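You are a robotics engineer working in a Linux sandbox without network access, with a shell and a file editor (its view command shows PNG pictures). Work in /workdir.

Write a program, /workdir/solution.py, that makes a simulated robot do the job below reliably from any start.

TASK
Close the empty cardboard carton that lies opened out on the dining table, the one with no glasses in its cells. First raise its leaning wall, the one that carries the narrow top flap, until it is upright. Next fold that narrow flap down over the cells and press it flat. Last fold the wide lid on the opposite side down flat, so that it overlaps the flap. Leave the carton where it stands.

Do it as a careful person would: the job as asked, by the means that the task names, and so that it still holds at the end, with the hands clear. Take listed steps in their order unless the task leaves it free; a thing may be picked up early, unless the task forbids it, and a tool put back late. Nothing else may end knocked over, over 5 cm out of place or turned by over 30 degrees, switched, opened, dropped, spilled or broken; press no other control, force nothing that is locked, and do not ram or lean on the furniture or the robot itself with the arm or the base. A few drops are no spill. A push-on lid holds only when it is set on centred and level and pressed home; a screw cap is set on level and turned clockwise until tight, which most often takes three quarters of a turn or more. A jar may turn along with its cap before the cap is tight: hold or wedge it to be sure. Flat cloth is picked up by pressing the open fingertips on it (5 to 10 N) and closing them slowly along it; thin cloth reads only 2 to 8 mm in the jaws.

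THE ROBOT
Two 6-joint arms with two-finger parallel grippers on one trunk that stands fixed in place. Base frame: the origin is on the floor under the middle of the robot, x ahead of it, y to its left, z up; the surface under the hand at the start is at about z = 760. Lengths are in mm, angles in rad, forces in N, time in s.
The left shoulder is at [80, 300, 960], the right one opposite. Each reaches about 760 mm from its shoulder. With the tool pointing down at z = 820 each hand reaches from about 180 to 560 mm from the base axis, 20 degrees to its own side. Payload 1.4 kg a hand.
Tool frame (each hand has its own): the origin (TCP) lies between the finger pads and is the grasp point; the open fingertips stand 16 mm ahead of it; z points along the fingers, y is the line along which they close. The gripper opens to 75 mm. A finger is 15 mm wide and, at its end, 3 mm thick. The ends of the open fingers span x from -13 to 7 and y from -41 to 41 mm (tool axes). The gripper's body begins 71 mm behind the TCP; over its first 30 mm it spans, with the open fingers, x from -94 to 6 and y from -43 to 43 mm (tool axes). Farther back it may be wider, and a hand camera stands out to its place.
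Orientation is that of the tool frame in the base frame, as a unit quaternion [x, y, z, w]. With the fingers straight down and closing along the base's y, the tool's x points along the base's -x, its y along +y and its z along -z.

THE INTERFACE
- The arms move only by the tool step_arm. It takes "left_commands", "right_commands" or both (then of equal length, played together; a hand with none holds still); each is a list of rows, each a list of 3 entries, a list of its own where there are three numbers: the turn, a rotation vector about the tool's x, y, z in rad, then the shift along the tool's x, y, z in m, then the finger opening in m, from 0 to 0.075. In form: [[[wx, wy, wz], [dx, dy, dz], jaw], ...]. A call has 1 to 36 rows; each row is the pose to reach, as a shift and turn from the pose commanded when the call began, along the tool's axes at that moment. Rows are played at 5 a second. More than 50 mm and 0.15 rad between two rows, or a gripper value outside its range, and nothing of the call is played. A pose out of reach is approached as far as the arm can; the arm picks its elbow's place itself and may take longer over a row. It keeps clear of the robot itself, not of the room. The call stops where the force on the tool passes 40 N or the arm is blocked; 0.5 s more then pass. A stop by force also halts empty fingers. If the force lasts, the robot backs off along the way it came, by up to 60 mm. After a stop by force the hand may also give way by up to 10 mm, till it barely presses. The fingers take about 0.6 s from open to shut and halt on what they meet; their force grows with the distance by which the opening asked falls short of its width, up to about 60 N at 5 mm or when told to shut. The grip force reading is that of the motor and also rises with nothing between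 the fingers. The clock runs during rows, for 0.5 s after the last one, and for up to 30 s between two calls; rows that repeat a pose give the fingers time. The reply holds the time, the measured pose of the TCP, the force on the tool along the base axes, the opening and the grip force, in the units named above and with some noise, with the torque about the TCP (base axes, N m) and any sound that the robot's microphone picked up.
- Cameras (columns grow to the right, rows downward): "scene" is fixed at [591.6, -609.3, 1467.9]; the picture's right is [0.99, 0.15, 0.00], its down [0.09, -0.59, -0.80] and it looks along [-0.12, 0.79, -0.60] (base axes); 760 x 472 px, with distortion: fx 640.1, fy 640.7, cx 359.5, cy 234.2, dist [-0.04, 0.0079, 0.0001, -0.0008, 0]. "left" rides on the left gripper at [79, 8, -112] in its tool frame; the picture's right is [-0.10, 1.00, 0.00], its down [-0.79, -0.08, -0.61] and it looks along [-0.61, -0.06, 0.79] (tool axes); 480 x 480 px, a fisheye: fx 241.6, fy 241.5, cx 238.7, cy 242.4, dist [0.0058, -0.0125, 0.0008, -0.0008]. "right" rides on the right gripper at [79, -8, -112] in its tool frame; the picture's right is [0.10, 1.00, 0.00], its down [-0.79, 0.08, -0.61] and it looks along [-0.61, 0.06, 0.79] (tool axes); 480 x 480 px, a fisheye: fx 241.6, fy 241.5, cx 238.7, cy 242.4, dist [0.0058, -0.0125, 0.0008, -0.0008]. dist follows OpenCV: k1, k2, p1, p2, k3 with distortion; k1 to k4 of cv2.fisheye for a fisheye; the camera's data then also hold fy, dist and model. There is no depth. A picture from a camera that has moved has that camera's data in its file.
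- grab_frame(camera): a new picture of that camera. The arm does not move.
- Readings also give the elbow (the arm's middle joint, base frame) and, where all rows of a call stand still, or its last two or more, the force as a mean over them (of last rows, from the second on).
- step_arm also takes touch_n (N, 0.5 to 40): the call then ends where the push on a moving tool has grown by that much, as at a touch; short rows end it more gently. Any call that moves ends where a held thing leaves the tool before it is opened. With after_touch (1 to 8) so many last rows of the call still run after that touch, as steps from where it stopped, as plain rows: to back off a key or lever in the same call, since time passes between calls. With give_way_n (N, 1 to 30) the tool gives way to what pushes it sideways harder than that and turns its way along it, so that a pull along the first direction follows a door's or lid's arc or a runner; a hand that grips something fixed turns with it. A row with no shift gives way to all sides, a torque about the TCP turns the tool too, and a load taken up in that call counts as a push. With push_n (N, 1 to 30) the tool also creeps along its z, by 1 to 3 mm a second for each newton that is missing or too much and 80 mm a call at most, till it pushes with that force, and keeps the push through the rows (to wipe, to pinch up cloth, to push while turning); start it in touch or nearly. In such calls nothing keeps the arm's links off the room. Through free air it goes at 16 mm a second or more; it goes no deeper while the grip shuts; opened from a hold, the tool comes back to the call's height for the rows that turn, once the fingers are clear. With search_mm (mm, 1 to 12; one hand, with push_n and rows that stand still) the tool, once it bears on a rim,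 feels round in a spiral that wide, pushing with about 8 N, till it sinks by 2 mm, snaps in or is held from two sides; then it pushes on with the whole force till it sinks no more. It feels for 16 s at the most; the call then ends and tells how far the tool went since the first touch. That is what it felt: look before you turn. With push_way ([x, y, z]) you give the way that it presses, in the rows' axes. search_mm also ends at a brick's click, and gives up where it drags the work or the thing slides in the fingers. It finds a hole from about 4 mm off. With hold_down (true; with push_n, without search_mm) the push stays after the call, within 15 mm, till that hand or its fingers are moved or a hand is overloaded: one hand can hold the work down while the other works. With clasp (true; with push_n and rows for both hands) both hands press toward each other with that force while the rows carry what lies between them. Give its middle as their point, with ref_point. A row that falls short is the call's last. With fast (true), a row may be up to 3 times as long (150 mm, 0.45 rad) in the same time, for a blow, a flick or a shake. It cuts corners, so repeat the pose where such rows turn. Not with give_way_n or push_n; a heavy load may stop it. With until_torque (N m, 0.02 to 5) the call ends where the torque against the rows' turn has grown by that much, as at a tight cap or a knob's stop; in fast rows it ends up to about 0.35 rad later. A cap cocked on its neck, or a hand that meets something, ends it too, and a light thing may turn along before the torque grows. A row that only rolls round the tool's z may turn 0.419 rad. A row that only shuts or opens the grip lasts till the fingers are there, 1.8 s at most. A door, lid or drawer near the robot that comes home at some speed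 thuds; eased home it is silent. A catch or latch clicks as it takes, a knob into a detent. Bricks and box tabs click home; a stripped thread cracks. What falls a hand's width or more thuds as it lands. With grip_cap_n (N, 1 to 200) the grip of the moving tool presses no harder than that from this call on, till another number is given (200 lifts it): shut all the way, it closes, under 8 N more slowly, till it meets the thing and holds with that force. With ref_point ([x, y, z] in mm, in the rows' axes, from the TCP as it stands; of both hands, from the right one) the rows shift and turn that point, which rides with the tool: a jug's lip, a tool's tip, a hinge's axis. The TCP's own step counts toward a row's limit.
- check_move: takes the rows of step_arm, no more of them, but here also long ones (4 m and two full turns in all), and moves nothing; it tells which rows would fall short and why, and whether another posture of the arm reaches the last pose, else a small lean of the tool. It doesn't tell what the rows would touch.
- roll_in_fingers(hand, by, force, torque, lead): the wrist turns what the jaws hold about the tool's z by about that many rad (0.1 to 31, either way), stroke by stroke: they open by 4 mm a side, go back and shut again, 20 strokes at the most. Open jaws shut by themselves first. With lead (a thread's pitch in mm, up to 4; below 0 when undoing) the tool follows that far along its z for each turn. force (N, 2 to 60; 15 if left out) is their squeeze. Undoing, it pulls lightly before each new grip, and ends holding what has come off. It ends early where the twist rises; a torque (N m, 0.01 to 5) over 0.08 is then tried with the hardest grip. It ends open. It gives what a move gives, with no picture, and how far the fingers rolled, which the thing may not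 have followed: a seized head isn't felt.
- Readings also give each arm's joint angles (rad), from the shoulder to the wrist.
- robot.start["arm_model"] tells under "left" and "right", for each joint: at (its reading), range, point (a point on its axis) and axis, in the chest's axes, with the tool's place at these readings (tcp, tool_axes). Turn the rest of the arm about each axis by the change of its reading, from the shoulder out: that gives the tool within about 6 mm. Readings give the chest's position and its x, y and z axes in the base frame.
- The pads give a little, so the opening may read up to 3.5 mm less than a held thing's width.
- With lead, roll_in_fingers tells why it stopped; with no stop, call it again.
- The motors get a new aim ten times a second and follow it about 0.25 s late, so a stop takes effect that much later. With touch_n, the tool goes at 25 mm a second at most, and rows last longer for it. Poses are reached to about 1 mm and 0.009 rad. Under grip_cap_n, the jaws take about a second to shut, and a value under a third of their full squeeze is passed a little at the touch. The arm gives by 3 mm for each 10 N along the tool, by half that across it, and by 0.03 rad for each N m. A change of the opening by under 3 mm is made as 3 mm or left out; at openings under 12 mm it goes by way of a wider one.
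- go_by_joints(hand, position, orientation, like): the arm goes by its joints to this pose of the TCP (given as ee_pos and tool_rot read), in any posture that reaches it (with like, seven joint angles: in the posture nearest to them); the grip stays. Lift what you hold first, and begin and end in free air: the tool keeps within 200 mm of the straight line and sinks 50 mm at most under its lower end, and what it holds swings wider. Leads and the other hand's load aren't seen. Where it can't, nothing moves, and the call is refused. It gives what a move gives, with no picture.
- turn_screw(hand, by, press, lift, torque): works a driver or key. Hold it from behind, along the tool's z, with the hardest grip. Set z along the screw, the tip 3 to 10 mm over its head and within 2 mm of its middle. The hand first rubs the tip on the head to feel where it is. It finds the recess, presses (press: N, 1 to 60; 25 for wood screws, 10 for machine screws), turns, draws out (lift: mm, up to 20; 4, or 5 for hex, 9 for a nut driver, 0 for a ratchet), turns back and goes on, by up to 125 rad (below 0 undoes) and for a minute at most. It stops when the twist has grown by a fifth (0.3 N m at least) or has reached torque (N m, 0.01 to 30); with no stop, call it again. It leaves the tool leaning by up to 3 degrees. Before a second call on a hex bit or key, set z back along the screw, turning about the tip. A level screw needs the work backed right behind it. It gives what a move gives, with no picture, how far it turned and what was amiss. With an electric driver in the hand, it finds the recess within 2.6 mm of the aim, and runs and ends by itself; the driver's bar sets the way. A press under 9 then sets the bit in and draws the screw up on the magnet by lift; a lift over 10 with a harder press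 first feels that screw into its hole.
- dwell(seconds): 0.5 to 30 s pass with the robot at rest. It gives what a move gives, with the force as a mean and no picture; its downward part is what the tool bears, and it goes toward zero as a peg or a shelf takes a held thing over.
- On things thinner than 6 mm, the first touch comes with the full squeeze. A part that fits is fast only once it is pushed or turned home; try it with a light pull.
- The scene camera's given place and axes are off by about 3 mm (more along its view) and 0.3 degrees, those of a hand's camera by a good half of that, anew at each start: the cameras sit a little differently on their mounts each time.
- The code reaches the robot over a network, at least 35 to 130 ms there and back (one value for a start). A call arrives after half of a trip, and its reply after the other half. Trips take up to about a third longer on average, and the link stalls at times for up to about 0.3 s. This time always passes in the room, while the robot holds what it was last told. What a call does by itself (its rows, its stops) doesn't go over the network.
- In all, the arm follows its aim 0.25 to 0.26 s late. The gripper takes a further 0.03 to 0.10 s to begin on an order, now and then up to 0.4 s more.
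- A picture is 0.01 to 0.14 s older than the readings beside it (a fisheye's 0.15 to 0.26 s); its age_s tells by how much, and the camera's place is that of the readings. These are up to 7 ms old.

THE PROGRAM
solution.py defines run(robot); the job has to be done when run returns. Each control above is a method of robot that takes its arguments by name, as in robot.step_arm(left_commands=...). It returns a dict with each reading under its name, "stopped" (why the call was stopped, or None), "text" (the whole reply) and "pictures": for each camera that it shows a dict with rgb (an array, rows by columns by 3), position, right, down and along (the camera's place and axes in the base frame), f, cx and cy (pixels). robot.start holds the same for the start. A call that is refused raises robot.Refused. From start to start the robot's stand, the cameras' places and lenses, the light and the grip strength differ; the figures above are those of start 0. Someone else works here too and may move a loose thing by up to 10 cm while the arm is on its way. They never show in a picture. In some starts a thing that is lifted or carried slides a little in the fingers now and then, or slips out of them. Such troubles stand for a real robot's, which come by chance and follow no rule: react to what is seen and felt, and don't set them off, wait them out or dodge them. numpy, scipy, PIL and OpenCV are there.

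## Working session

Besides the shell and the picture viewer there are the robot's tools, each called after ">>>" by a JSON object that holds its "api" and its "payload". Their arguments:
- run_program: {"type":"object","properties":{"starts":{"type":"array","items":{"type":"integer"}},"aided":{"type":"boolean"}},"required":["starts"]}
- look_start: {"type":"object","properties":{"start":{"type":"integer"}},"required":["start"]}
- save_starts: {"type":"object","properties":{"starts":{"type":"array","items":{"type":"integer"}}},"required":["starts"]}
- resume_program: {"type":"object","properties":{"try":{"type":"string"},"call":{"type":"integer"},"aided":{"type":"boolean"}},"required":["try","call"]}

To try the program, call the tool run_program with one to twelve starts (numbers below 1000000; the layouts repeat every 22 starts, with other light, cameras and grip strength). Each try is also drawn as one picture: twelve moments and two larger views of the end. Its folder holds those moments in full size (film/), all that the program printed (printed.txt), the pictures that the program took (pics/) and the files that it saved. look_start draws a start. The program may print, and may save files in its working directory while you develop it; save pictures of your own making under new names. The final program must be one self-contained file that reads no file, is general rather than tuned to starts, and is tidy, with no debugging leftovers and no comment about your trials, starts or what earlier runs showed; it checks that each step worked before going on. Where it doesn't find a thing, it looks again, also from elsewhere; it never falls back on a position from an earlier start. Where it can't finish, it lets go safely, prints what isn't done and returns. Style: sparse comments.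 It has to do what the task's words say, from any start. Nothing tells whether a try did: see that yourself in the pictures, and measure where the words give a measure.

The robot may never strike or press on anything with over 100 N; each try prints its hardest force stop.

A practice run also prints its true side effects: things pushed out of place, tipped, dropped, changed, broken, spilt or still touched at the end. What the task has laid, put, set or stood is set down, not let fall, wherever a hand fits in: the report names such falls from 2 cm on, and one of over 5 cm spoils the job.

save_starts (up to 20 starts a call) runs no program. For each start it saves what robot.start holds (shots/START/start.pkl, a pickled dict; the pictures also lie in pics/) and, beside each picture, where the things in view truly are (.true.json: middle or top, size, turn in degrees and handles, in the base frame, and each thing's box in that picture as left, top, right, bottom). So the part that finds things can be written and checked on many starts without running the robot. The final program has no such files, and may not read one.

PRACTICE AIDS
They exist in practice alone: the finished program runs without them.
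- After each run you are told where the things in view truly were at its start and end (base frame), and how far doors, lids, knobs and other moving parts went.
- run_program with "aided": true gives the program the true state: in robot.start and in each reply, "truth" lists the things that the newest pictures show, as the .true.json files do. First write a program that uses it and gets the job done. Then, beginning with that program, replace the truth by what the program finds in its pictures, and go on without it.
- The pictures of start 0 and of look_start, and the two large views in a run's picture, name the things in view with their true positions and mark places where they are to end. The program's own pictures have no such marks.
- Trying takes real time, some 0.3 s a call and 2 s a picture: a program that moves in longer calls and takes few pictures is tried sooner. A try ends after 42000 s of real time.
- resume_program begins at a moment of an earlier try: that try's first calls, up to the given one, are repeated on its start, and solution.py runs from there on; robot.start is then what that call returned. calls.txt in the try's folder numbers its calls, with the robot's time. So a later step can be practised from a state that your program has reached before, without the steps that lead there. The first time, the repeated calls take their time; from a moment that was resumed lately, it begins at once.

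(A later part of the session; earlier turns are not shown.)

>>> {"api": "run_program", "payload": {"starts": [4401,17303,52811,90014,131313,246802,333345,480017,555555,678901,812347,999983], "aided": false}}

```text
start 4401: the program ran to its end; ended at 164 s after 71 calls; force stops 0; side effects: none; picture: runs/022_start4401/film.png
truly, at the start (base frame, mm): shelf carton front wall middle [449.0, 18.0, 785.0], turned to 45.2 degrees (shut 0.0, open 90.0); shelf carton top flap middle [419.0, 47.0, 827.0], turned to 90.0 degrees (shut 0.0, open 100.0); shelf carton lid middle [589.0, -122.0, 892.0], turned to 100.0 degrees (shut 0.0, open 100.0); round tray middle [516.0, -417.0, 772.0], turned -135.0 degrees; shelf carton slotted tuck middle [411.0, 56.0, 853.0], turned to 0.0 degrees (shut 0.0, open 80.0); shelf carton back wall middle [581.0, -114.0, 796.0], turned to 0.0 degrees (shut 0.0, open 90.0); shelf carton middle [523.0, -57.0, 793.0], turned -135.0 degrees; coaster middle [672.0, -601.0, 763.0], turned -135.0 degrees; index card middle [778.0, -495.0, 760.0], turned -131.0 degrees
truly, at the end (base frame, mm): shelf carton front wall middle [467.0, 0.0, 795.0], turned to 0.1 degrees (shut 0.0, open 90.0); shelf carton top flap middle [486.0, -19.0, 828.0], turned to -0.0 degrees (shut 0.0, open 100.0); shelf carton lid middle [538.0, -72.0, 830.0], turned to -0.0 degrees (shut 0.0, open 100.0); round tray middle [516.0, -417.0, 772.0], turned -135.0 degrees; shelf carton back wall middle [581.0, -116.0, 796.0], turned to -0.0 degrees (shut 0.0, open 90.0); shelf carton middle [524.0, -58.0, 793.0], turned -135.0 degrees
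truly, parts that move: shelf carton front wall turns from 0 (shut) to 90 (open) degrees: 45.2 at the start, -0 to 45.3 on the way, 0.1 at the end; shelf carton top flap turns from 0 (shut) to 100 (open) degrees: 90 at the start, -0 to 90.1 on the way, -0 at the end; shelf carton lid turns from 0 (shut) to 100 (open) degrees: 100 at the start, 0 to 100.4 on the way, -0 at the end; shelf carton slotted tuck turns from 0 (shut) to 80 (open) degrees: 0 at the start, 0 to 0.1 on the way, 0.1 at the end; shelf carton back wall turns from 0 (shut) to 90 (open) degrees: 0 at the start, 0 to 0.3 on the way, -0 at the end; table carton front wall turns from 0 (shut) to 90 (open) degrees: -0 at the start, -0 to -0 on the way, -0 at the end; table carton top flap turns from 0 (shut) to 100 (open) degrees: -0 at the start, -0 to -0 on the way, -0 at the end; table carton slotted tuck turns from 0 (shut) to 80 (open) degrees: 0 at the start, 0 to 0 on the way, 0 at the end

start 17303: the program ran to its end; ended at 142 s after 68 calls; force stops 0; side effects: none; picture: runs/022_start17303/film.png
truly, at the start (base frame, mm): shelf carton front wall middle [484.0, 53.0, 785.0], turned to 45.2 degrees (shut 0.0, open 90.0); shelf carton top flap middle [455.0, 83.0, 827.0], turned to 90.0 degrees (shut 0.0, open 100.0); shelf carton lid middle [624.0, -87.0, 892.0], turned to 100.0 degrees (shut 0.0, open 100.0); round tray middle [552.0, -382.0, 772.0], turned -135.0 degrees; shelf carton slotted tuck middle [446.0, 91.0, 853.0], turned to 0.0 degrees (shut 0.0, open 80.0); shelf carton back wall middle [616.0, -79.0, 796.0], turned to 0.0 degrees (shut 0.0, open 90.0); shelf carton middle [559.0, -21.0, 793.0], turned -135.0 degrees; coaster middle [707.0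, -566.0, 763.0], turned -135.0 degrees
truly, at the end (base frame, mm): shelf carton front wall middle [501.0, 35.0, 795.0], turned to -0.0 degrees (shut 0.0, open 90.0); shelf carton top flap middle [520.0, 17.0, 828.0], turned to -0.0 degrees (shut 0.0, open 100.0); shelf carton lid middle [573.0, -35.0, 830.0], turned to -0.0 degrees (shut 0.0, open 100.0); round tray middle [552.0, -382.0, 772.0], turned -135.0 degrees; shelf carton back wall middle [617.0, -80.0, 796.0], turned to -0.0 degrees (shut 0.0, open 90.0); shelf carton middle [559.0, -22.0, 793.0], turned -135.0 degrees
truly, parts that move: shelf carton front wall turns from 0 (shut) to 90 (open) degrees: 45.2 at the start, -0 to 45.6 on the way, -0 at the end; shelf carton top flap turns from 0 (shut) to 100 (open) degrees: 90 at the start, -0 to 90.1 on the way, -0 at the end; shelf carton lid turns from 0 (shut) to 100 (open) degrees: 100 at the start, -0 to 100.4 on the way, -0 at the end; shelf carton slotted tuck turns from 0 (shut) to 80 (open) degrees: 0 at the start, 0 to 0.1 on the way, 0.1 at the end; shelf carton back wall turns from 0 (shut) to 90 (open) degrees: 0 at the start, 0 to 0.3 on the way, -0 at the end; table carton front wall turns from 0 (shut) to 90 (open) degrees: -0 at the start, -0 to -0 on the way, -0 at the end; table carton top flap turns from 0 (shut) to 100 (open) degrees: -0 at the start, -0 to -0 on the way, -0 at the end

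start 52811: the program ran to its end; ended at 153 s after 70 calls; force stops 0; side effects: none; picture: runs/022_start52811/film.png
truly, at the start (base frame, mm): shelf carton front wall middle [484.0, 53.0, 785.0], turned to 45.2 degrees (shut 0.0, open 90.0); shelf carton top flap middle [455.0, 83.0, 827.0], turned to 90.0 degrees (shut 0.0, open 100.0); shelf carton lid middle [624.0, -87.0, 892.0], turned to 100.0 degrees (shut 0.0, open 100.0); round tray middle [552.0, -382.0, 772.0], turned -135.0 degrees; shelf carton slotted tuck middle [446.0, 91.0, 853.0], turned to 0.0 degrees (shut 0.0, open 80.0); shelf carton back wall middle [616.0, -79.0, 796.0], turned to 0.0 degrees (shut 0.0, open 90.0); shelf carton middle [559.0, -21.0, 793.0], turned -135.0 degrees; coaster middle [707.0, -566.0, 763.0], turned -135.0 degrees
truly, at the end (base frame, mm): shelf carton front wall middle [501.0, 37.0, 795.0], turned to -0.0 degrees (shut 0.0, open 90.0); shelf carton top flap middle [519.0, 18.0, 828.0], turned to -0.0 degrees (shut 0.0, open 100.0); shelf carton lid middle [572.0, -34.0, 830.0], turned to -0.0 degrees (shut 0.0, open 100.0); round tray middle [552.0, -382.0, 772.0], turned -135.0 degrees; shelf carton back wall middle [616.0, -78.0, 796.0], turned to -0.0 degrees (shut 0.0, open 90.0); shelf carton middle [558.0, -21.0, 793.0], turned -135.0 degrees
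truly, parts that move: shelf carton front wall turns from 0 (shut) to 90 (open) degrees: 45.2 at the start, -0 to 45.6 on the way, -0 at the end; shelf carton top flap turns from 0 (shut) to 100 (open) degrees: 90 at the start, -0 to 90.1 on the way, -0 at the end; shelf carton lid turns from 0 (shut) to 100 (open) degrees: 100 at the start, -0 to 100.4 on the way, -0 at the end; shelf carton slotted tuck turns from 0 (shut) to 80 (open) degrees: 0 at the start, 0 to 0.1 on the way, 0.1 at the end; shelf carton back wall turns from 0 (shut) to 90 (open) degrees: 0 at the start, 0 to 0.3 on the way, -0 at the end; table carton front wall turns from 0 (shut) to 90 (open) degrees: -0 at the start, -0 to -0 on the way, -0 at the end; table carton top flap turns from 0 (shut) to 100 (open) degrees: -0 at the start, -0 to -0 on the way, -0 at the end

start 90014: the program ran to its end; ended at 153 s after 68 calls; force stops 0; side effects: none; picture: runs/022_start90014/film.png
truly, at the start (base frame, mm): shelf carton front wall middle [520.0, 88.0, 785.0], turned to 45.2 degrees (shut 0.0, open 90.0); shelf carton top flap middle [490.0, 118.0, 827.0], turned to 90.0 degrees (shut 0.0, open 100.0); shelf carton lid middle [659.0, -51.0, 892.0], turned to 100.0 degrees (shut 0.0, open 100.0); shelf carton slotted tuck middle [482.0, 126.0, 853.0], turned to 0.0 degrees (shut 0.0, open 80.0); round tray middle [587.0, -346.0, 772.0], turned -135.0 degrees; shelf carton middle [594.0, 14.0, 793.0], turned -135.0 degrees; shelf carton back wall middle [652.0, -43.0, 796.0], turned to 0.0 degrees (shut 0.0, open 90.0); coaster middle [742.0, -530.0, 763.0], turned -135.0 degrees; coaster middle [665.0, -636.0, 763.0], turned -115.0 degrees
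truly, at the end (base frame, mm): shelf carton front wall middle [535.0, 73.0, 795.0], turned to -0.0 degrees (shut 0.0, open 90.0); shelf carton top flap middle [554.0, 54.0, 828.0], turned to -0.0 degrees (shut 0.0, open 100.0); shelf carton lid middle [606.0, 1.0, 830.0], turned to -0.0 degrees (shut 0.0, open 100.0); round tray middle [587.0, -346.0, 772.0], turned -135.0 degrees; shelf carton middle [593.0, 15.0, 793.0], turned -135.0 degrees; shelf carton back wall middle [650.0, -43.0, 796.0], turned to -0.0 degrees (shut 0.0, open 90.0)
truly, parts that move: shelf carton front wall turns from 0 (shut) to 90 (open) degrees: 45.2 at the start, -0 to 45.8 on the way, -0 at the end; shelf carton top flap turns from 0 (shut) to 100 (open) degrees: 90 at the start, -0 to 90.2 on the way, -0 at the end; shelf carton lid turns from 0 (shut) to 100 (open) degrees: 100 at the start, -0 to 100.4 on the way, -0 at the end; shelf carton slotted tuck turns from 0 (shut) to 80 (open) degrees: 0 at the start, 0 to 0.1 on the way, 0.1 at the end; shelf carton back wall turns from 0 (shut) to 90 (open) degrees: 0 at the start, 0 to 0.5 on the way, -0 at the end; table carton front wall turns from 0 (shut) to 90 (open) degrees: -0 at the start, -0 to -0 on the way, -0 at the end; table carton top flap turns from 0 (shut) to 100 (open) degrees: -0 at the start, -0 to -0 on the way, -0 at the end; table carton slotted tuck turns from 0 (shut) to 80 (open) degrees: 0 at the start, 0 to 0 on the way, 0 at the end

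start 131313: the program ran to its end; ended at 155 s after 68 calls; force stops 0; side effects: none; picture: runs/022_start131313/film.png
truly, at the start (base frame, mm): shelf carton front wall middle [484.0, 53.0, 785.0], turned to 45.2 degrees (shut 0.0, open 90.0); shelf carton top flap middle [455.0, 83.0, 827.0], turned to 90.0 degrees (shut 0.0, open 100.0); shelf carton lid middle [624.0, -87.0, 892.0], turned to 100.0 degrees (shut 0.0, open 100.0); round tray middle [552.0, -382.0, 772.0], turned -135.0 degrees; shelf carton slotted tuck middle [446.0, 91.0, 853.0], turned to 0.0 degrees (shut 0.0, open 80.0); shelf carton back wall middle [616.0, -79.0, 796.0], turned to 0.0 degrees (shut 0.0, open 90.0); shelf carton middle [559.0, -21.0, 793.0], turned -135.0 degrees; coaster middle [707.0, -566.0, 763.0], turned -135.0 degrees
truly, at the end (base frame, mm): shelf carton front wall middle [502.0, 36.0, 795.0], turned to 0.0 degrees (shut 0.0, open 90.0); shelf carton top flap middle [520.0, 17.0, 828.0], turned to -0.0 degrees (shut 0.0, open 100.0); shelf carton lid middle [572.0, -35.0, 830.0], turned to -0.0 degrees (shut 0.0, open 100.0); round tray middle [552.0, -382.0, 772.0], turned -135.0 degrees; shelf carton back wall middle [617.0, -80.0, 796.0], turned to -0.0 degrees (shut 0.0, open 90.0); shelf carton middle [559.0, -22.0, 793.0], turned -135.0 degrees
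truly, parts that move: shelf carton front wall turns from 0 (shut) to 90 (open) degrees: 45.2 at the start, -0 to 45.7 on the way, 0 at the end; shelf carton top flap turns from 0 (shut) to 100 (open) degrees: 90 at the start, -0 to 90.1 on the way, -0 at the end; shelf carton lid turns from 0 (shut) to 100 (open) degrees: 100 at the start, -0 to 100.4 on the way, -0 at the end; shelf carton slotted tuck turns from 0 (shut) to 80 (open) degrees: 0 at the start, 0 to 0.1 on the way, 0.1 at the end; shelf carton back wall turns from 0 (shut) to 90 (open) degrees: 0 at the start, 0 to 0.4 on the way, -0 at the end; table carton front wall turns from 0 (shut) to 90 (open) degrees: -0 at the start, -0 to -0 on the way, -0 at the end; table carton top flap turns from 0 (shut) to 100 (open) degrees: -0 at the start, -0 to -0 on the way, -0 at the end; table carton slotted tuck turns from 0 (shut) to 80 (open) degrees: 0 at the start, 0 to 0 on the way, 0 at the end

start 246802: the program ran to its end; ended at 155 s after 66 calls; force stops 0; side effects: none; picture: runs/022_start246802/film.png
truly, at the start (base frame, mm): shelf carton front wall middle [520.0, 88.0, 785.0], turned to 45.2 degrees (shut 0.0, open 90.0); shelf carton top flap middle [490.0, 118.0, 827.0], turned to 90.0 degrees (shut 0.0, open 100.0); shelf carton lid middle [659.0, -51.0, 892.0], turned to 100.0 degrees (shut 0.0, open 100.0); shelf carton slotted tuck middle [482.0, 126.0, 853.0], turned to 0.0 degrees (shut 0.0, open 80.0); round tray middle [587.0, -346.0, 772.0], turned -135.0 degrees; shelf carton middle [594.0, 14.0, 793.0], turned -135.0 degrees; shelf carton back wall middle [652.0, -43.0, 796.0], turned to 0.0 degrees (shut 0.0, open 90.0); coaster middle [742.0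, -530.0, 763.0], turned -135.0 degrees; coaster middle [665.0, -636.0, 763.0], turned -115.0 degrees
truly, at the end (base frame, mm): shelf carton front wall middle [535.0, 74.0, 795.0], turned to 0.0 degrees (shut 0.0, open 90.0); shelf carton top flap middle [554.0, 55.0, 828.0], turned to -0.0 degrees (shut 0.0, open 100.0); shelf carton lid middle [606.0, 2.0, 830.0], turned to -0.0 degrees (shut 0.0, open 100.0); round tray middle [587.0, -346.0, 772.0], turned -135.0 degrees; shelf carton middle [592.0, 16.0, 793.0], turned -135.0 degrees; shelf carton back wall middle [650.0, -42.0, 796.0], turned to -0.0 degrees (shut 0.0, open 90.0)
truly, parts that move: shelf carton front wall turns from 0 (shut) to 90 (open) degrees: 45.2 at the start, -0 to 45.5 on the way, 0 at the end; shelf carton top flap turns from 0 (shut) to 100 (open) degrees: 90 at the start, -0 to 90.2 on the way, -0 at the end; shelf carton lid turns from 0 (shut) to 100 (open) degrees: 100 at the start, -0 to 100.4 on the way, -0 at the end; shelf carton slotted tuck turns from 0 (shut) to 80 (open) degrees: 0 at the start, 0 to 0.1 on the way, 0.1 at the end; shelf carton back wall turns from 0 (shut) to 90 (open) degrees: 0 at the start, 0 to 0.4 on the way, -0 at the end; table carton top flap turns from 0 (shut) to 100 (open) degrees: -0 at the start, -0 to -0 on the way, -0 at the end; table carton front wall turns from 0 (shut) to 90 (open) degrees: -0 at the start, -0 to -0 on the way, -0 at the end

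start 333345: the program ran to its end; ended at 160 s after 68 calls; force stops 0; side effects: none; picture: runs/022_start333345/film.png
truly, at the start (base frame, mm): shelf carton front wall middle [449.0, 18.0, 785.0], turned to 45.2 degrees (shut 0.0, open 90.0); shelf carton top flap middle [419.0, 47.0, 827.0], turned to 90.0 degrees (shut 0.0, open 100.0); shelf carton lid middle [589.0, -122.0, 892.0], turned to 100.0 degrees (shut 0.0, open 100.0); round tray middle [516.0, -417.0, 772.0], turned -135.0 degrees; shelf carton slotted tuck middle [411.0, 56.0, 853.0], turned to 0.0 degrees (shut 0.0, open 80.0); shelf carton back wall middle [581.0, -114.0, 796.0], turned to 0.0 degrees (shut 0.0, open 90.0); shelf carton middle [523.0, -57.0, 793.0], turned -135.0 degrees; coaster middle [672.0, -601.0, 763.0], turned -135.0 degrees; index card middle [778.0, -495.0, 760.0], turned -131.0 degrees
truly, at the end (base frame, mm): shelf carton front wall middle [467.0, 0.0, 795.0], turned to -0.0 degrees (shut 0.0, open 90.0); shelf carton top flap middle [486.0, -19.0, 828.0], turned to -0.0 degrees (shut 0.0, open 100.0); shelf carton lid middle [538.0, -71.0, 830.0], turned to -0.0 degrees (shut 0.0, open 100.0); round tray middle [516.0, -417.0, 772.0], turned -135.0 degrees; shelf carton back wall middle [582.0, -116.0, 796.0], turned to -0.0 degrees (shut 0.0, open 90.0); shelf carton middle [525.0, -58.0, 793.0], turned -135.0 degrees
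truly, parts that move: shelf carton front wall turns from 0 (shut) to 90 (open) degrees: 45.2 at the start, -0 to 45.3 on the way, -0 at the end; shelf carton top flap turns from 0 (shut) to 100 (open) degrees: 90 at the start, -0 to 90.1 on the way, -0 at the end; shelf carton lid turns from 0 (shut) to 100 (open) degrees: 100 at the start, -0 to 100.4 on the way, -0 at the end; shelf carton slotted tuck turns from 0 (shut) to 80 (open) degrees: 0 at the start, 0 to 0.1 on the way, 0.1 at the end; shelf carton back wall turns from 0 (shut) to 90 (open) degrees: 0 at the start, 0 to 0.3 on the way, -0 at the end; table carton front wall turns from 0 (shut) to 90 (open) degrees: -0 at the start, -0 to -0 on the way, -0 at the end; table carton top flap turns from 0 (shut) to 100 (open) degrees: -0 at the start, -0 to -0 on the way, -0 at the end; table carton slotted tuck turns from 0 (shut) to 80 (open) degrees: 0 at the start, 0 to 0 on the way, 0 at the end

start 480017: the program ran to its end; ended at 162 s after 71 calls; force stops 0; side effects: none; picture: runs/022_start480017/film.png
truly, at the start (base frame, mm): shelf carton front wall middle [484.0, 53.0, 785.0], turned to 45.2 degrees (shut 0.0, open 90.0); shelf carton top flap middle [455.0, 83.0, 827.0], turned to 90.0 degrees (shut 0.0, open 100.0); shelf carton lid middle [624.0, -87.0, 892.0], turned to 100.0 degrees (shut 0.0, open 100.0); round tray middle [552.0, -382.0, 772.0], turned -135.0 degrees; shelf carton slotted tuck middle [446.0, 91.0, 853.0], turned to 0.0 degrees (shut 0.0, open 80.0); shelf carton back wall middle [616.0, -79.0, 796.0], turned to 0.0 degrees (shut 0.0, open 90.0); shelf carton middle [559.0, -21.0, 793.0], turned -135.0 degrees; coaster middle [707.0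, -566.0, 763.0], turned -135.0 degrees
truly, at the end (base frame, mm): shelf carton front wall middle [503.0, 35.0, 795.0], turned to -0.0 degrees (shut 0.0, open 90.0); shelf carton top flap middle [521.0, 16.0, 828.0], turned to -0.0 degrees (shut 0.0, open 100.0); shelf carton lid middle [573.0, -37.0, 830.0], turned to -0.0 degrees (shut 0.0, open 100.0); round tray middle [552.0, -382.0, 772.0], turned -135.0 degrees; shelf carton back wall middle [617.0, -81.0, 796.0], turned to -0.0 degrees (shut 0.0, open 90.0); shelf carton middle [560.0, -23.0, 793.0], turned -136.0 degrees
truly, parts that move: shelf carton front wall turns from 0 (shut) to 90 (open) degrees: 45.2 at the start, -0 to 45.6 on the way, -0 at the end; shelf carton top flap turns from 0 (shut) to 100 (open) degrees: 90 at the start, -0 to 90 on the way, -0 at the end; shelf carton lid turns from 0 (shut) to 100 (open) degrees: 100 at the start, -0 to 100.4 on the way, -0 at the end; shelf carton slotted tuck turns from 0 (shut) to 80 (open) degrees: 0 at the start, 0 to 0.1 on the way, 0.1 at the end; shelf carton back wall turns from 0 (shut) to 90 (open) degrees: 0 at the start, 0 to 0.5 on the way, -0 at the end; table carton front wall turns from 0 (shut) to 90 (open) degrees: -0 at the start, -0 to -0 on the way, -0 at the end; table carton top flap turns from 0 (shut) to 100 (open) degrees: -0 at the start, -0 to -0 on the way, -0 at the end; table carton slotted tuck turns from 0 (shut) to 80 (open) degrees: 0 at the start, 0 to 0 on the way, 0 at the end

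start 555555: the program ran to its end; ended at 164 s after 68 calls; force stops 0; side effects: none; picture: runs/022_start555555/film.png
truly, at the start (base frame, mm): shelf carton front wall middle [484.0, 53.0, 785.0], turned to 45.2 degrees (shut 0.0, open 90.0); shelf carton top flap middle [455.0, 83.0, 827.0], turned to 90.0 degrees (shut 0.0, open 100.0); shelf carton lid middle [624.0, -87.0, 892.0], turned to 100.0 degrees (shut 0.0, open 100.0); round tray middle [552.0, -382.0, 772.0], turned -135.0 degrees; shelf carton slotted tuck middle [446.0, 91.0, 853.0], turned to 0.0 degrees (shut 0.0, open 80.0); shelf carton back wall middle [616.0, -79.0, 796.0], turned to 0.0 degrees (shut 0.0, open 90.0); shelf carton middle [559.0, -21.0, 793.0], turned -135.0 degrees; coaster middle [707.0, -566.0, 763.0], turned -135.0 degrees
truly, at the end (base frame, mm): shelf carton front wall middle [504.0, 34.0, 795.0], turned to 0.0 degrees (shut 0.0, open 90.0); shelf carton top flap middle [523.0, 15.0, 828.0], turned to -0.0 degrees (shut 0.0, open 100.0); shelf carton lid middle [575.0, -38.0, 830.0], turned to -0.0 degrees (shut 0.0, open 100.0); round tray middle [552.0, -382.0, 772.0], turned -135.0 degrees; shelf carton back wall middle [619.0, -82.0, 796.0], turned to -0.0 degrees (shut 0.0, open 90.0); shelf carton middle [562.0, -24.0, 793.0], turned -135.0 degrees
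truly, parts that move: shelf carton front wall turns from 0 (shut) to 90 (open) degrees: 45.2 at the start, -0 to 45.5 on the way, 0 at the end; shelf carton top flap turns from 0 (shut) to 100 (open) degrees: 90 at the start, -0 to 90.2 on the way, -0 at the end; shelf carton lid turns from 0 (shut) to 100 (open) degrees: 100 at the start, -0 to 100.4 on the way, -0 at the end; shelf carton slotted tuck turns from 0 (shut) to 80 (open) degrees: 0 at the start, 0 to 0.1 on the way, 0.1 at the end; shelf carton back wall turns from 0 (shut) to 90 (open) degrees: 0 at the start, 0 to 0.6 on the way, -0 at the end; table carton front wall turns from 0 (shut) to 90 (open) degrees: -0 at the start, -0 to -0 on the way, -0 at the end; table carton top flap turns from 0 (shut) to 100 (open) degrees: -0 at the start, -0 to -0 on the way, -0 at the end

start 678901: the program ran to its end; ended at 160 s after 71 calls; force stops 0; side effects: none; picture: runs/022_start678901/film.png
truly, at the start (base frame, mm): shelf carton front wall middle [520.0, 88.0, 785.0], turned to 45.2 degrees (shut 0.0, open 90.0); shelf carton top flap middle [490.0, 118.0, 827.0], turned to 90.0 degrees (shut 0.0, open 100.0); shelf carton lid middle [659.0, -51.0, 892.0], turned to 100.0 degrees (shut 0.0, open 100.0); shelf carton slotted tuck middle [482.0, 126.0, 853.0], turned to 0.0 degrees (shut 0.0, open 80.0); round tray middle [587.0, -346.0, 772.0], turned -135.0 degrees; shelf carton middle [594.0, 14.0, 793.0], turned -135.0 degrees; shelf carton back wall middle [652.0, -43.0, 796.0], turned to 0.0 degrees (shut 0.0, open 90.0); coaster middle [742.0, -530.0, 763.0], turned -135.0 degrees; coaster middle [665.0, -636.0, 763.0], turned -115.0 degrees
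truly, at the end (base frame, mm): shelf carton front wall middle [535.0, 73.0, 795.0], turned to 0.0 degrees (shut 0.0, open 90.0); shelf carton top flap middle [554.0, 54.0, 828.0], turned to -0.0 degrees (shut 0.0, open 100.0); shelf carton lid middle [606.0, 2.0, 830.0], turned to -0.0 degrees (shut 0.0, open 100.0); round tray middle [587.0, -346.0, 772.0], turned -135.0 degrees; shelf carton back wall middle [650.0, -43.0, 796.0], turned to -0.0 degrees (shut 0.0, open 90.0); shelf carton middle [593.0, 15.0, 793.0], turned -135.0 degrees
truly, parts that move: shelf carton front wall turns from 0 (shut) to 90 (open) degrees: 45.2 at the start, -0 to 45.7 on the way, 0 at the end; shelf carton top flap turns from 0 (shut) to 100 (open) degrees: 90 at the start, -0 to 90.2 on the way, -0 at the end; shelf carton lid turns from 0 (shut) to 100 (open) degrees: 100 at the start, -0 to 100.5 on the way, -0 at the end; shelf carton slotted tuck turns from 0 (shut) to 80 (open) degrees: 0 at the start, 0 to 0.1 on the way, 0.1 at the end; shelf carton back wall turns from 0 (shut) to 90 (open) degrees: 0 at the start, 0 to 0.6 on the way, -0 at the end; table carton front wall turns from 0 (shut) to 90 (open) degrees: -0 at the start, -0 to -0 on the way, -0 at the end; table carton top flap turns from 0 (shut) to 100 (open) degrees: -0 at the start, -0 to -0 on the way, -0 at the end

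start 812347: the program ran to its end; ended at 158 s after 70 calls; force stops 0; side effects: none; picture: runs/022_start812347/film.png
truly, at the start (base frame, mm): shelf carton front wall middle [484.0, 53.0, 785.0], turned to 45.2 degrees (shut 0.0, open 90.0); shelf carton top flap middle [455.0, 83.0, 827.0], turned to 90.0 degrees (shut 0.0, open 100.0); shelf carton lid middle [624.0, -87.0, 892.0], turned to 100.0 degrees (shut 0.0, open 100.0); round tray middle [552.0, -382.0, 772.0], turned -135.0 degrees; shelf carton slotted tuck middle [446.0, 91.0, 853.0], turned to 0.0 degrees (shut 0.0, open 80.0); shelf carton back wall middle [616.0, -79.0, 796.0], turned to 0.0 degrees (shut 0.0, open 90.0); shelf carton middle [559.0, -21.0, 793.0], turned -135.0 degrees; coaster middle [707.0, -566.0, 763.0], turned -135.0 degrees
truly, at the end (base frame, mm): shelf carton front wall middle [501.0, 37.0, 795.0], turned to -0.0 degrees (shut 0.0, open 90.0); shelf carton top flap middle [520.0, 18.0, 828.0], turned to -0.0 degrees (shut 0.0, open 100.0); shelf carton lid middle [572.0, -35.0, 830.0], turned to -0.0 degrees (shut 0.0, open 100.0); round tray middle [552.0, -382.0, 772.0], turned -135.0 degrees; shelf carton back wall middle [616.0, -79.0, 796.0], turned to -0.0 degrees (shut 0.0, open 90.0); shelf carton middle [558.0, -21.0, 793.0], turned -135.0 degrees
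truly, parts that move: shelf carton front wall turns from 0 (shut) to 90 (open) degrees: 45.2 at the start, -0 to 45.6 on the way, -0 at the end; shelf carton top flap turns from 0 (shut) to 100 (open) degrees: 90 at the start, -0 to 90.1 on the way, -0 at the end; shelf carton lid turns from 0 (shut) to 100 (open) degrees: 100 at the start, -0 to 100.4 on the way, -0 at the end; shelf carton slotted tuck turns from 0 (shut) to 80 (open) degrees: 0 at the start, 0 to 0.1 on the way, 0.1 at the end; shelf carton back wall turns from 0 (shut) to 90 (open) degrees: 0 at the start, 0 to 0.3 on the way, -0 at the end; table carton top flap turns from 0 (shut) to 100 (open) degrees: -0 at the start, -0 to -0 on the way, -0 at the end; table carton front wall turns from 0 (shut) to 90 (open) degrees: -0 at the start, -0 to -0 on the way, -0 at the end; table carton slotted tuck turns from 0 (shut) to 80 (open) degrees: 0 at the start, 0 to 0 on the way, 0 at the end

start 999983: the program ran to its end; ended at 164 s after 70 calls; force stops 0; side effects: none; picture: runs/022_start999983/film.png
truly, at the start (base frame, mm): shelf carton front wall middle [484.0, 53.0, 785.0], turned to 45.2 degrees (shut 0.0, open 90.0); shelf carton top flap middle [455.0, 83.0, 827.0], turned to 90.0 degrees (shut 0.0, open 100.0); shelf carton lid middle [624.0, -87.0, 892.0], turned to 100.0 degrees (shut 0.0, open 100.0); round tray middle [552.0, -382.0, 772.0], turned -135.0 degrees; shelf carton slotted tuck middle [446.0, 91.0, 853.0], turned to 0.0 degrees (shut 0.0, open 80.0); shelf carton back wall middle [616.0, -79.0, 796.0], turned to 0.0 degrees (shut 0.0, open 90.0); shelf carton middle [559.0, -21.0, 793.0], turned -135.0 degrees; coaster middle [707.0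, -566.0, 763.0], turned -135.0 degrees
truly, at the end (base frame, mm): shelf carton front wall middle [504.0, 34.0, 795.0], turned to -0.0 degrees (shut 0.0, open 90.0); shelf carton top flap middle [523.0, 16.0, 828.0], turned to -0.0 degrees (shut 0.0, open 100.0); shelf carton lid middle [575.0, -37.0, 830.0], turned to -0.0 degrees (shut 0.0, open 100.0); round tray middle [552.0, -382.0, 772.0], turned -135.0 degrees; shelf carton back wall middle [619.0, -81.0, 796.0], turned to -0.0 degrees (shut 0.0, open 90.0); shelf carton middle [561.0, -23.0, 793.0], turned -135.0 degrees
truly, parts that move: shelf carton front wall turns from 0 (shut) to 90 (open) degrees: 45.2 at the start, -0 to 45.5 on the way, -0 at the end; shelf carton top flap turns from 0 (shut) to 100 (open) degrees: 90 at the start, -0 to 90.2 on the way, -0 at the end; shelf carton lid turns from 0 (shut) to 100 (open) degrees: 100 at the start, 0 to 100.4 on the way, -0 at the end; shelf carton slotted tuck turns from 0 (shut) to 80 (open) degrees: 0 at the start, 0 to 0.1 on the way, 0.1 at the end; shelf carton back wall turns from 0 (shut) to 90 (open) degrees: 0 at the start, 0 to 0.5 on the way, -0 at the end; table carton front wall turns from 0 (shut) to 90 (open) degrees: -0 at the start, -0 to -0 on the way, -0 at the end; table carton top flap turns from 0 (shut) to 100 (open) degrees: -0 at the start, -0 to -0 on the way, -0 at the end
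```

View /workdir/runs/021_start228/film.png

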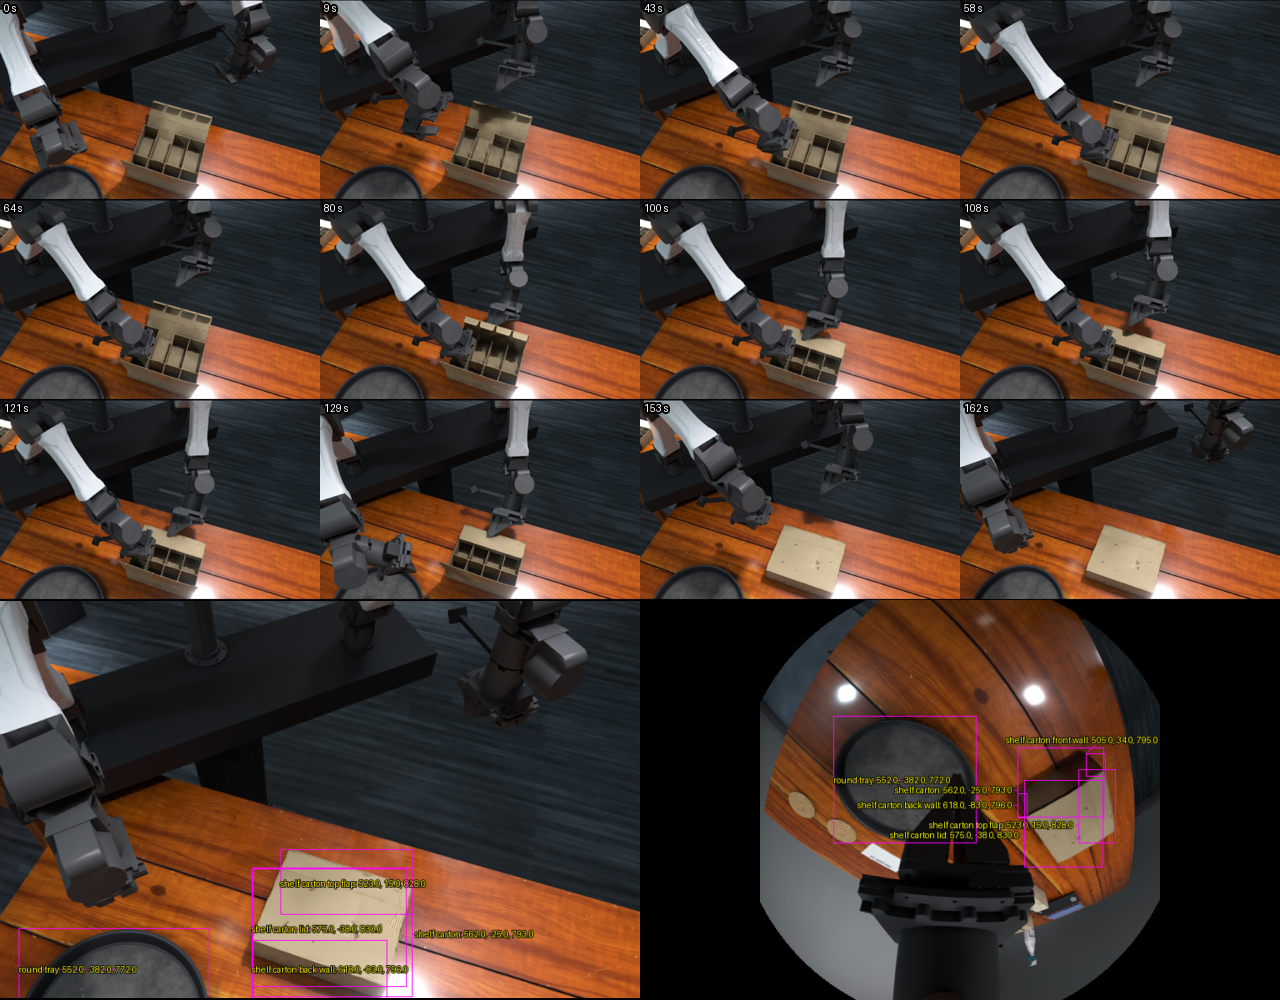

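```bash
cd /workdir && cmp solution.py dev/core_v5.py && echo identical && python -c "import ast;ast.parse(open('solution.py').read());print('parses')" && wc -l solution.py && grep -nE "open\(|truth|pickle|imwrite|np\.save|np\.load" solution.py; grep -n "#" solution.py | head -40
```

```text
identical
parses
843 solution.py
40:# Geometry
161:# The carton's shape
201:    # The outline ends with the tuck's edge, which sinks into the cells, and two creases, which show only when folded.
214:# Pictures
504:# The job
521:    # Moving
636:                # Rows are relative; only this absolute move tells again where the arm is commanded to be.
644:    # Looking
706:    # Holding
741:    # Folding
```

View /workdir/runs/021_start228/film.png

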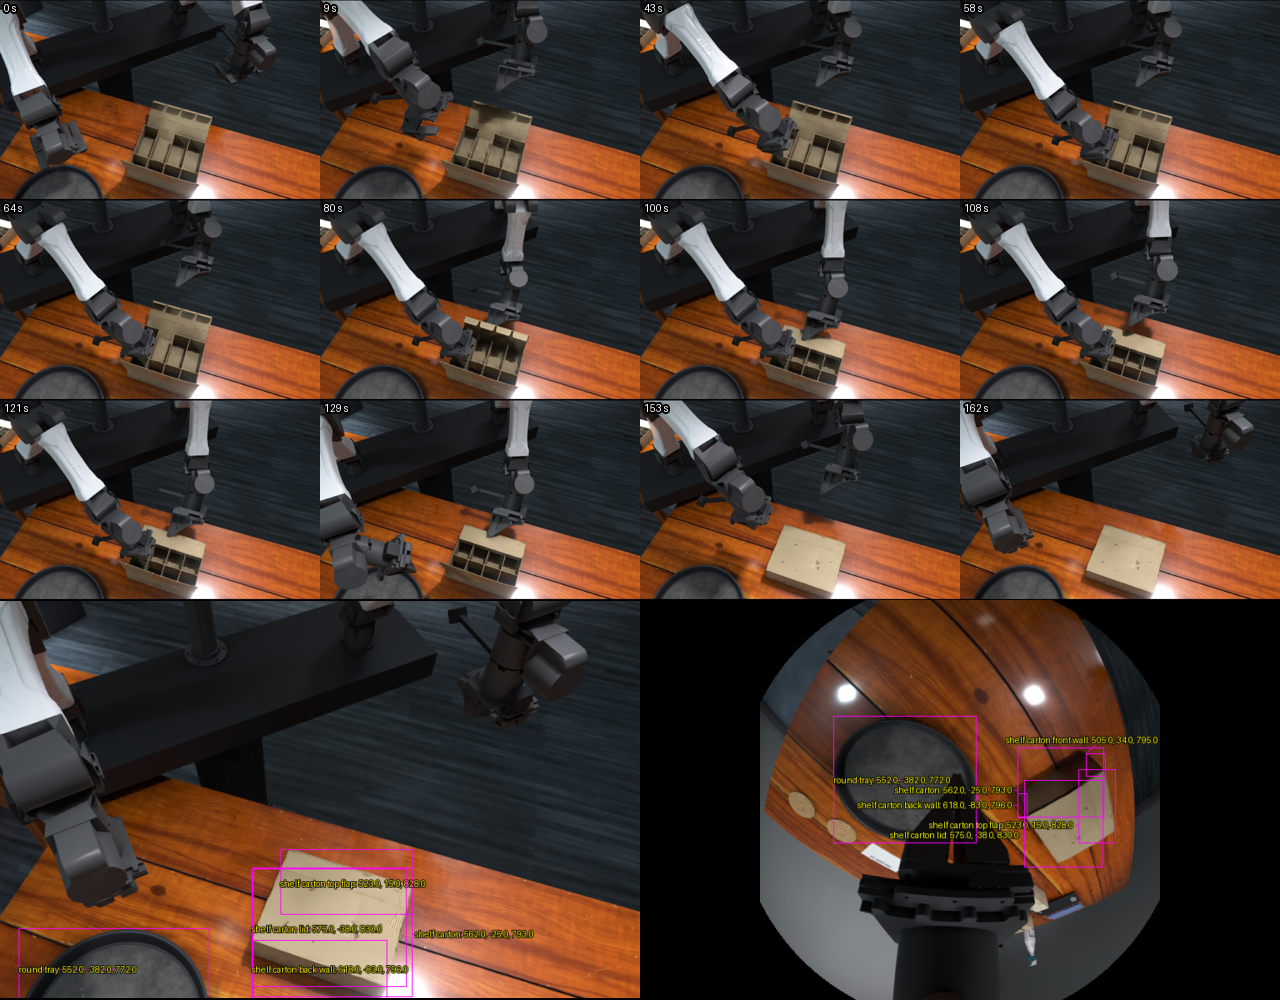

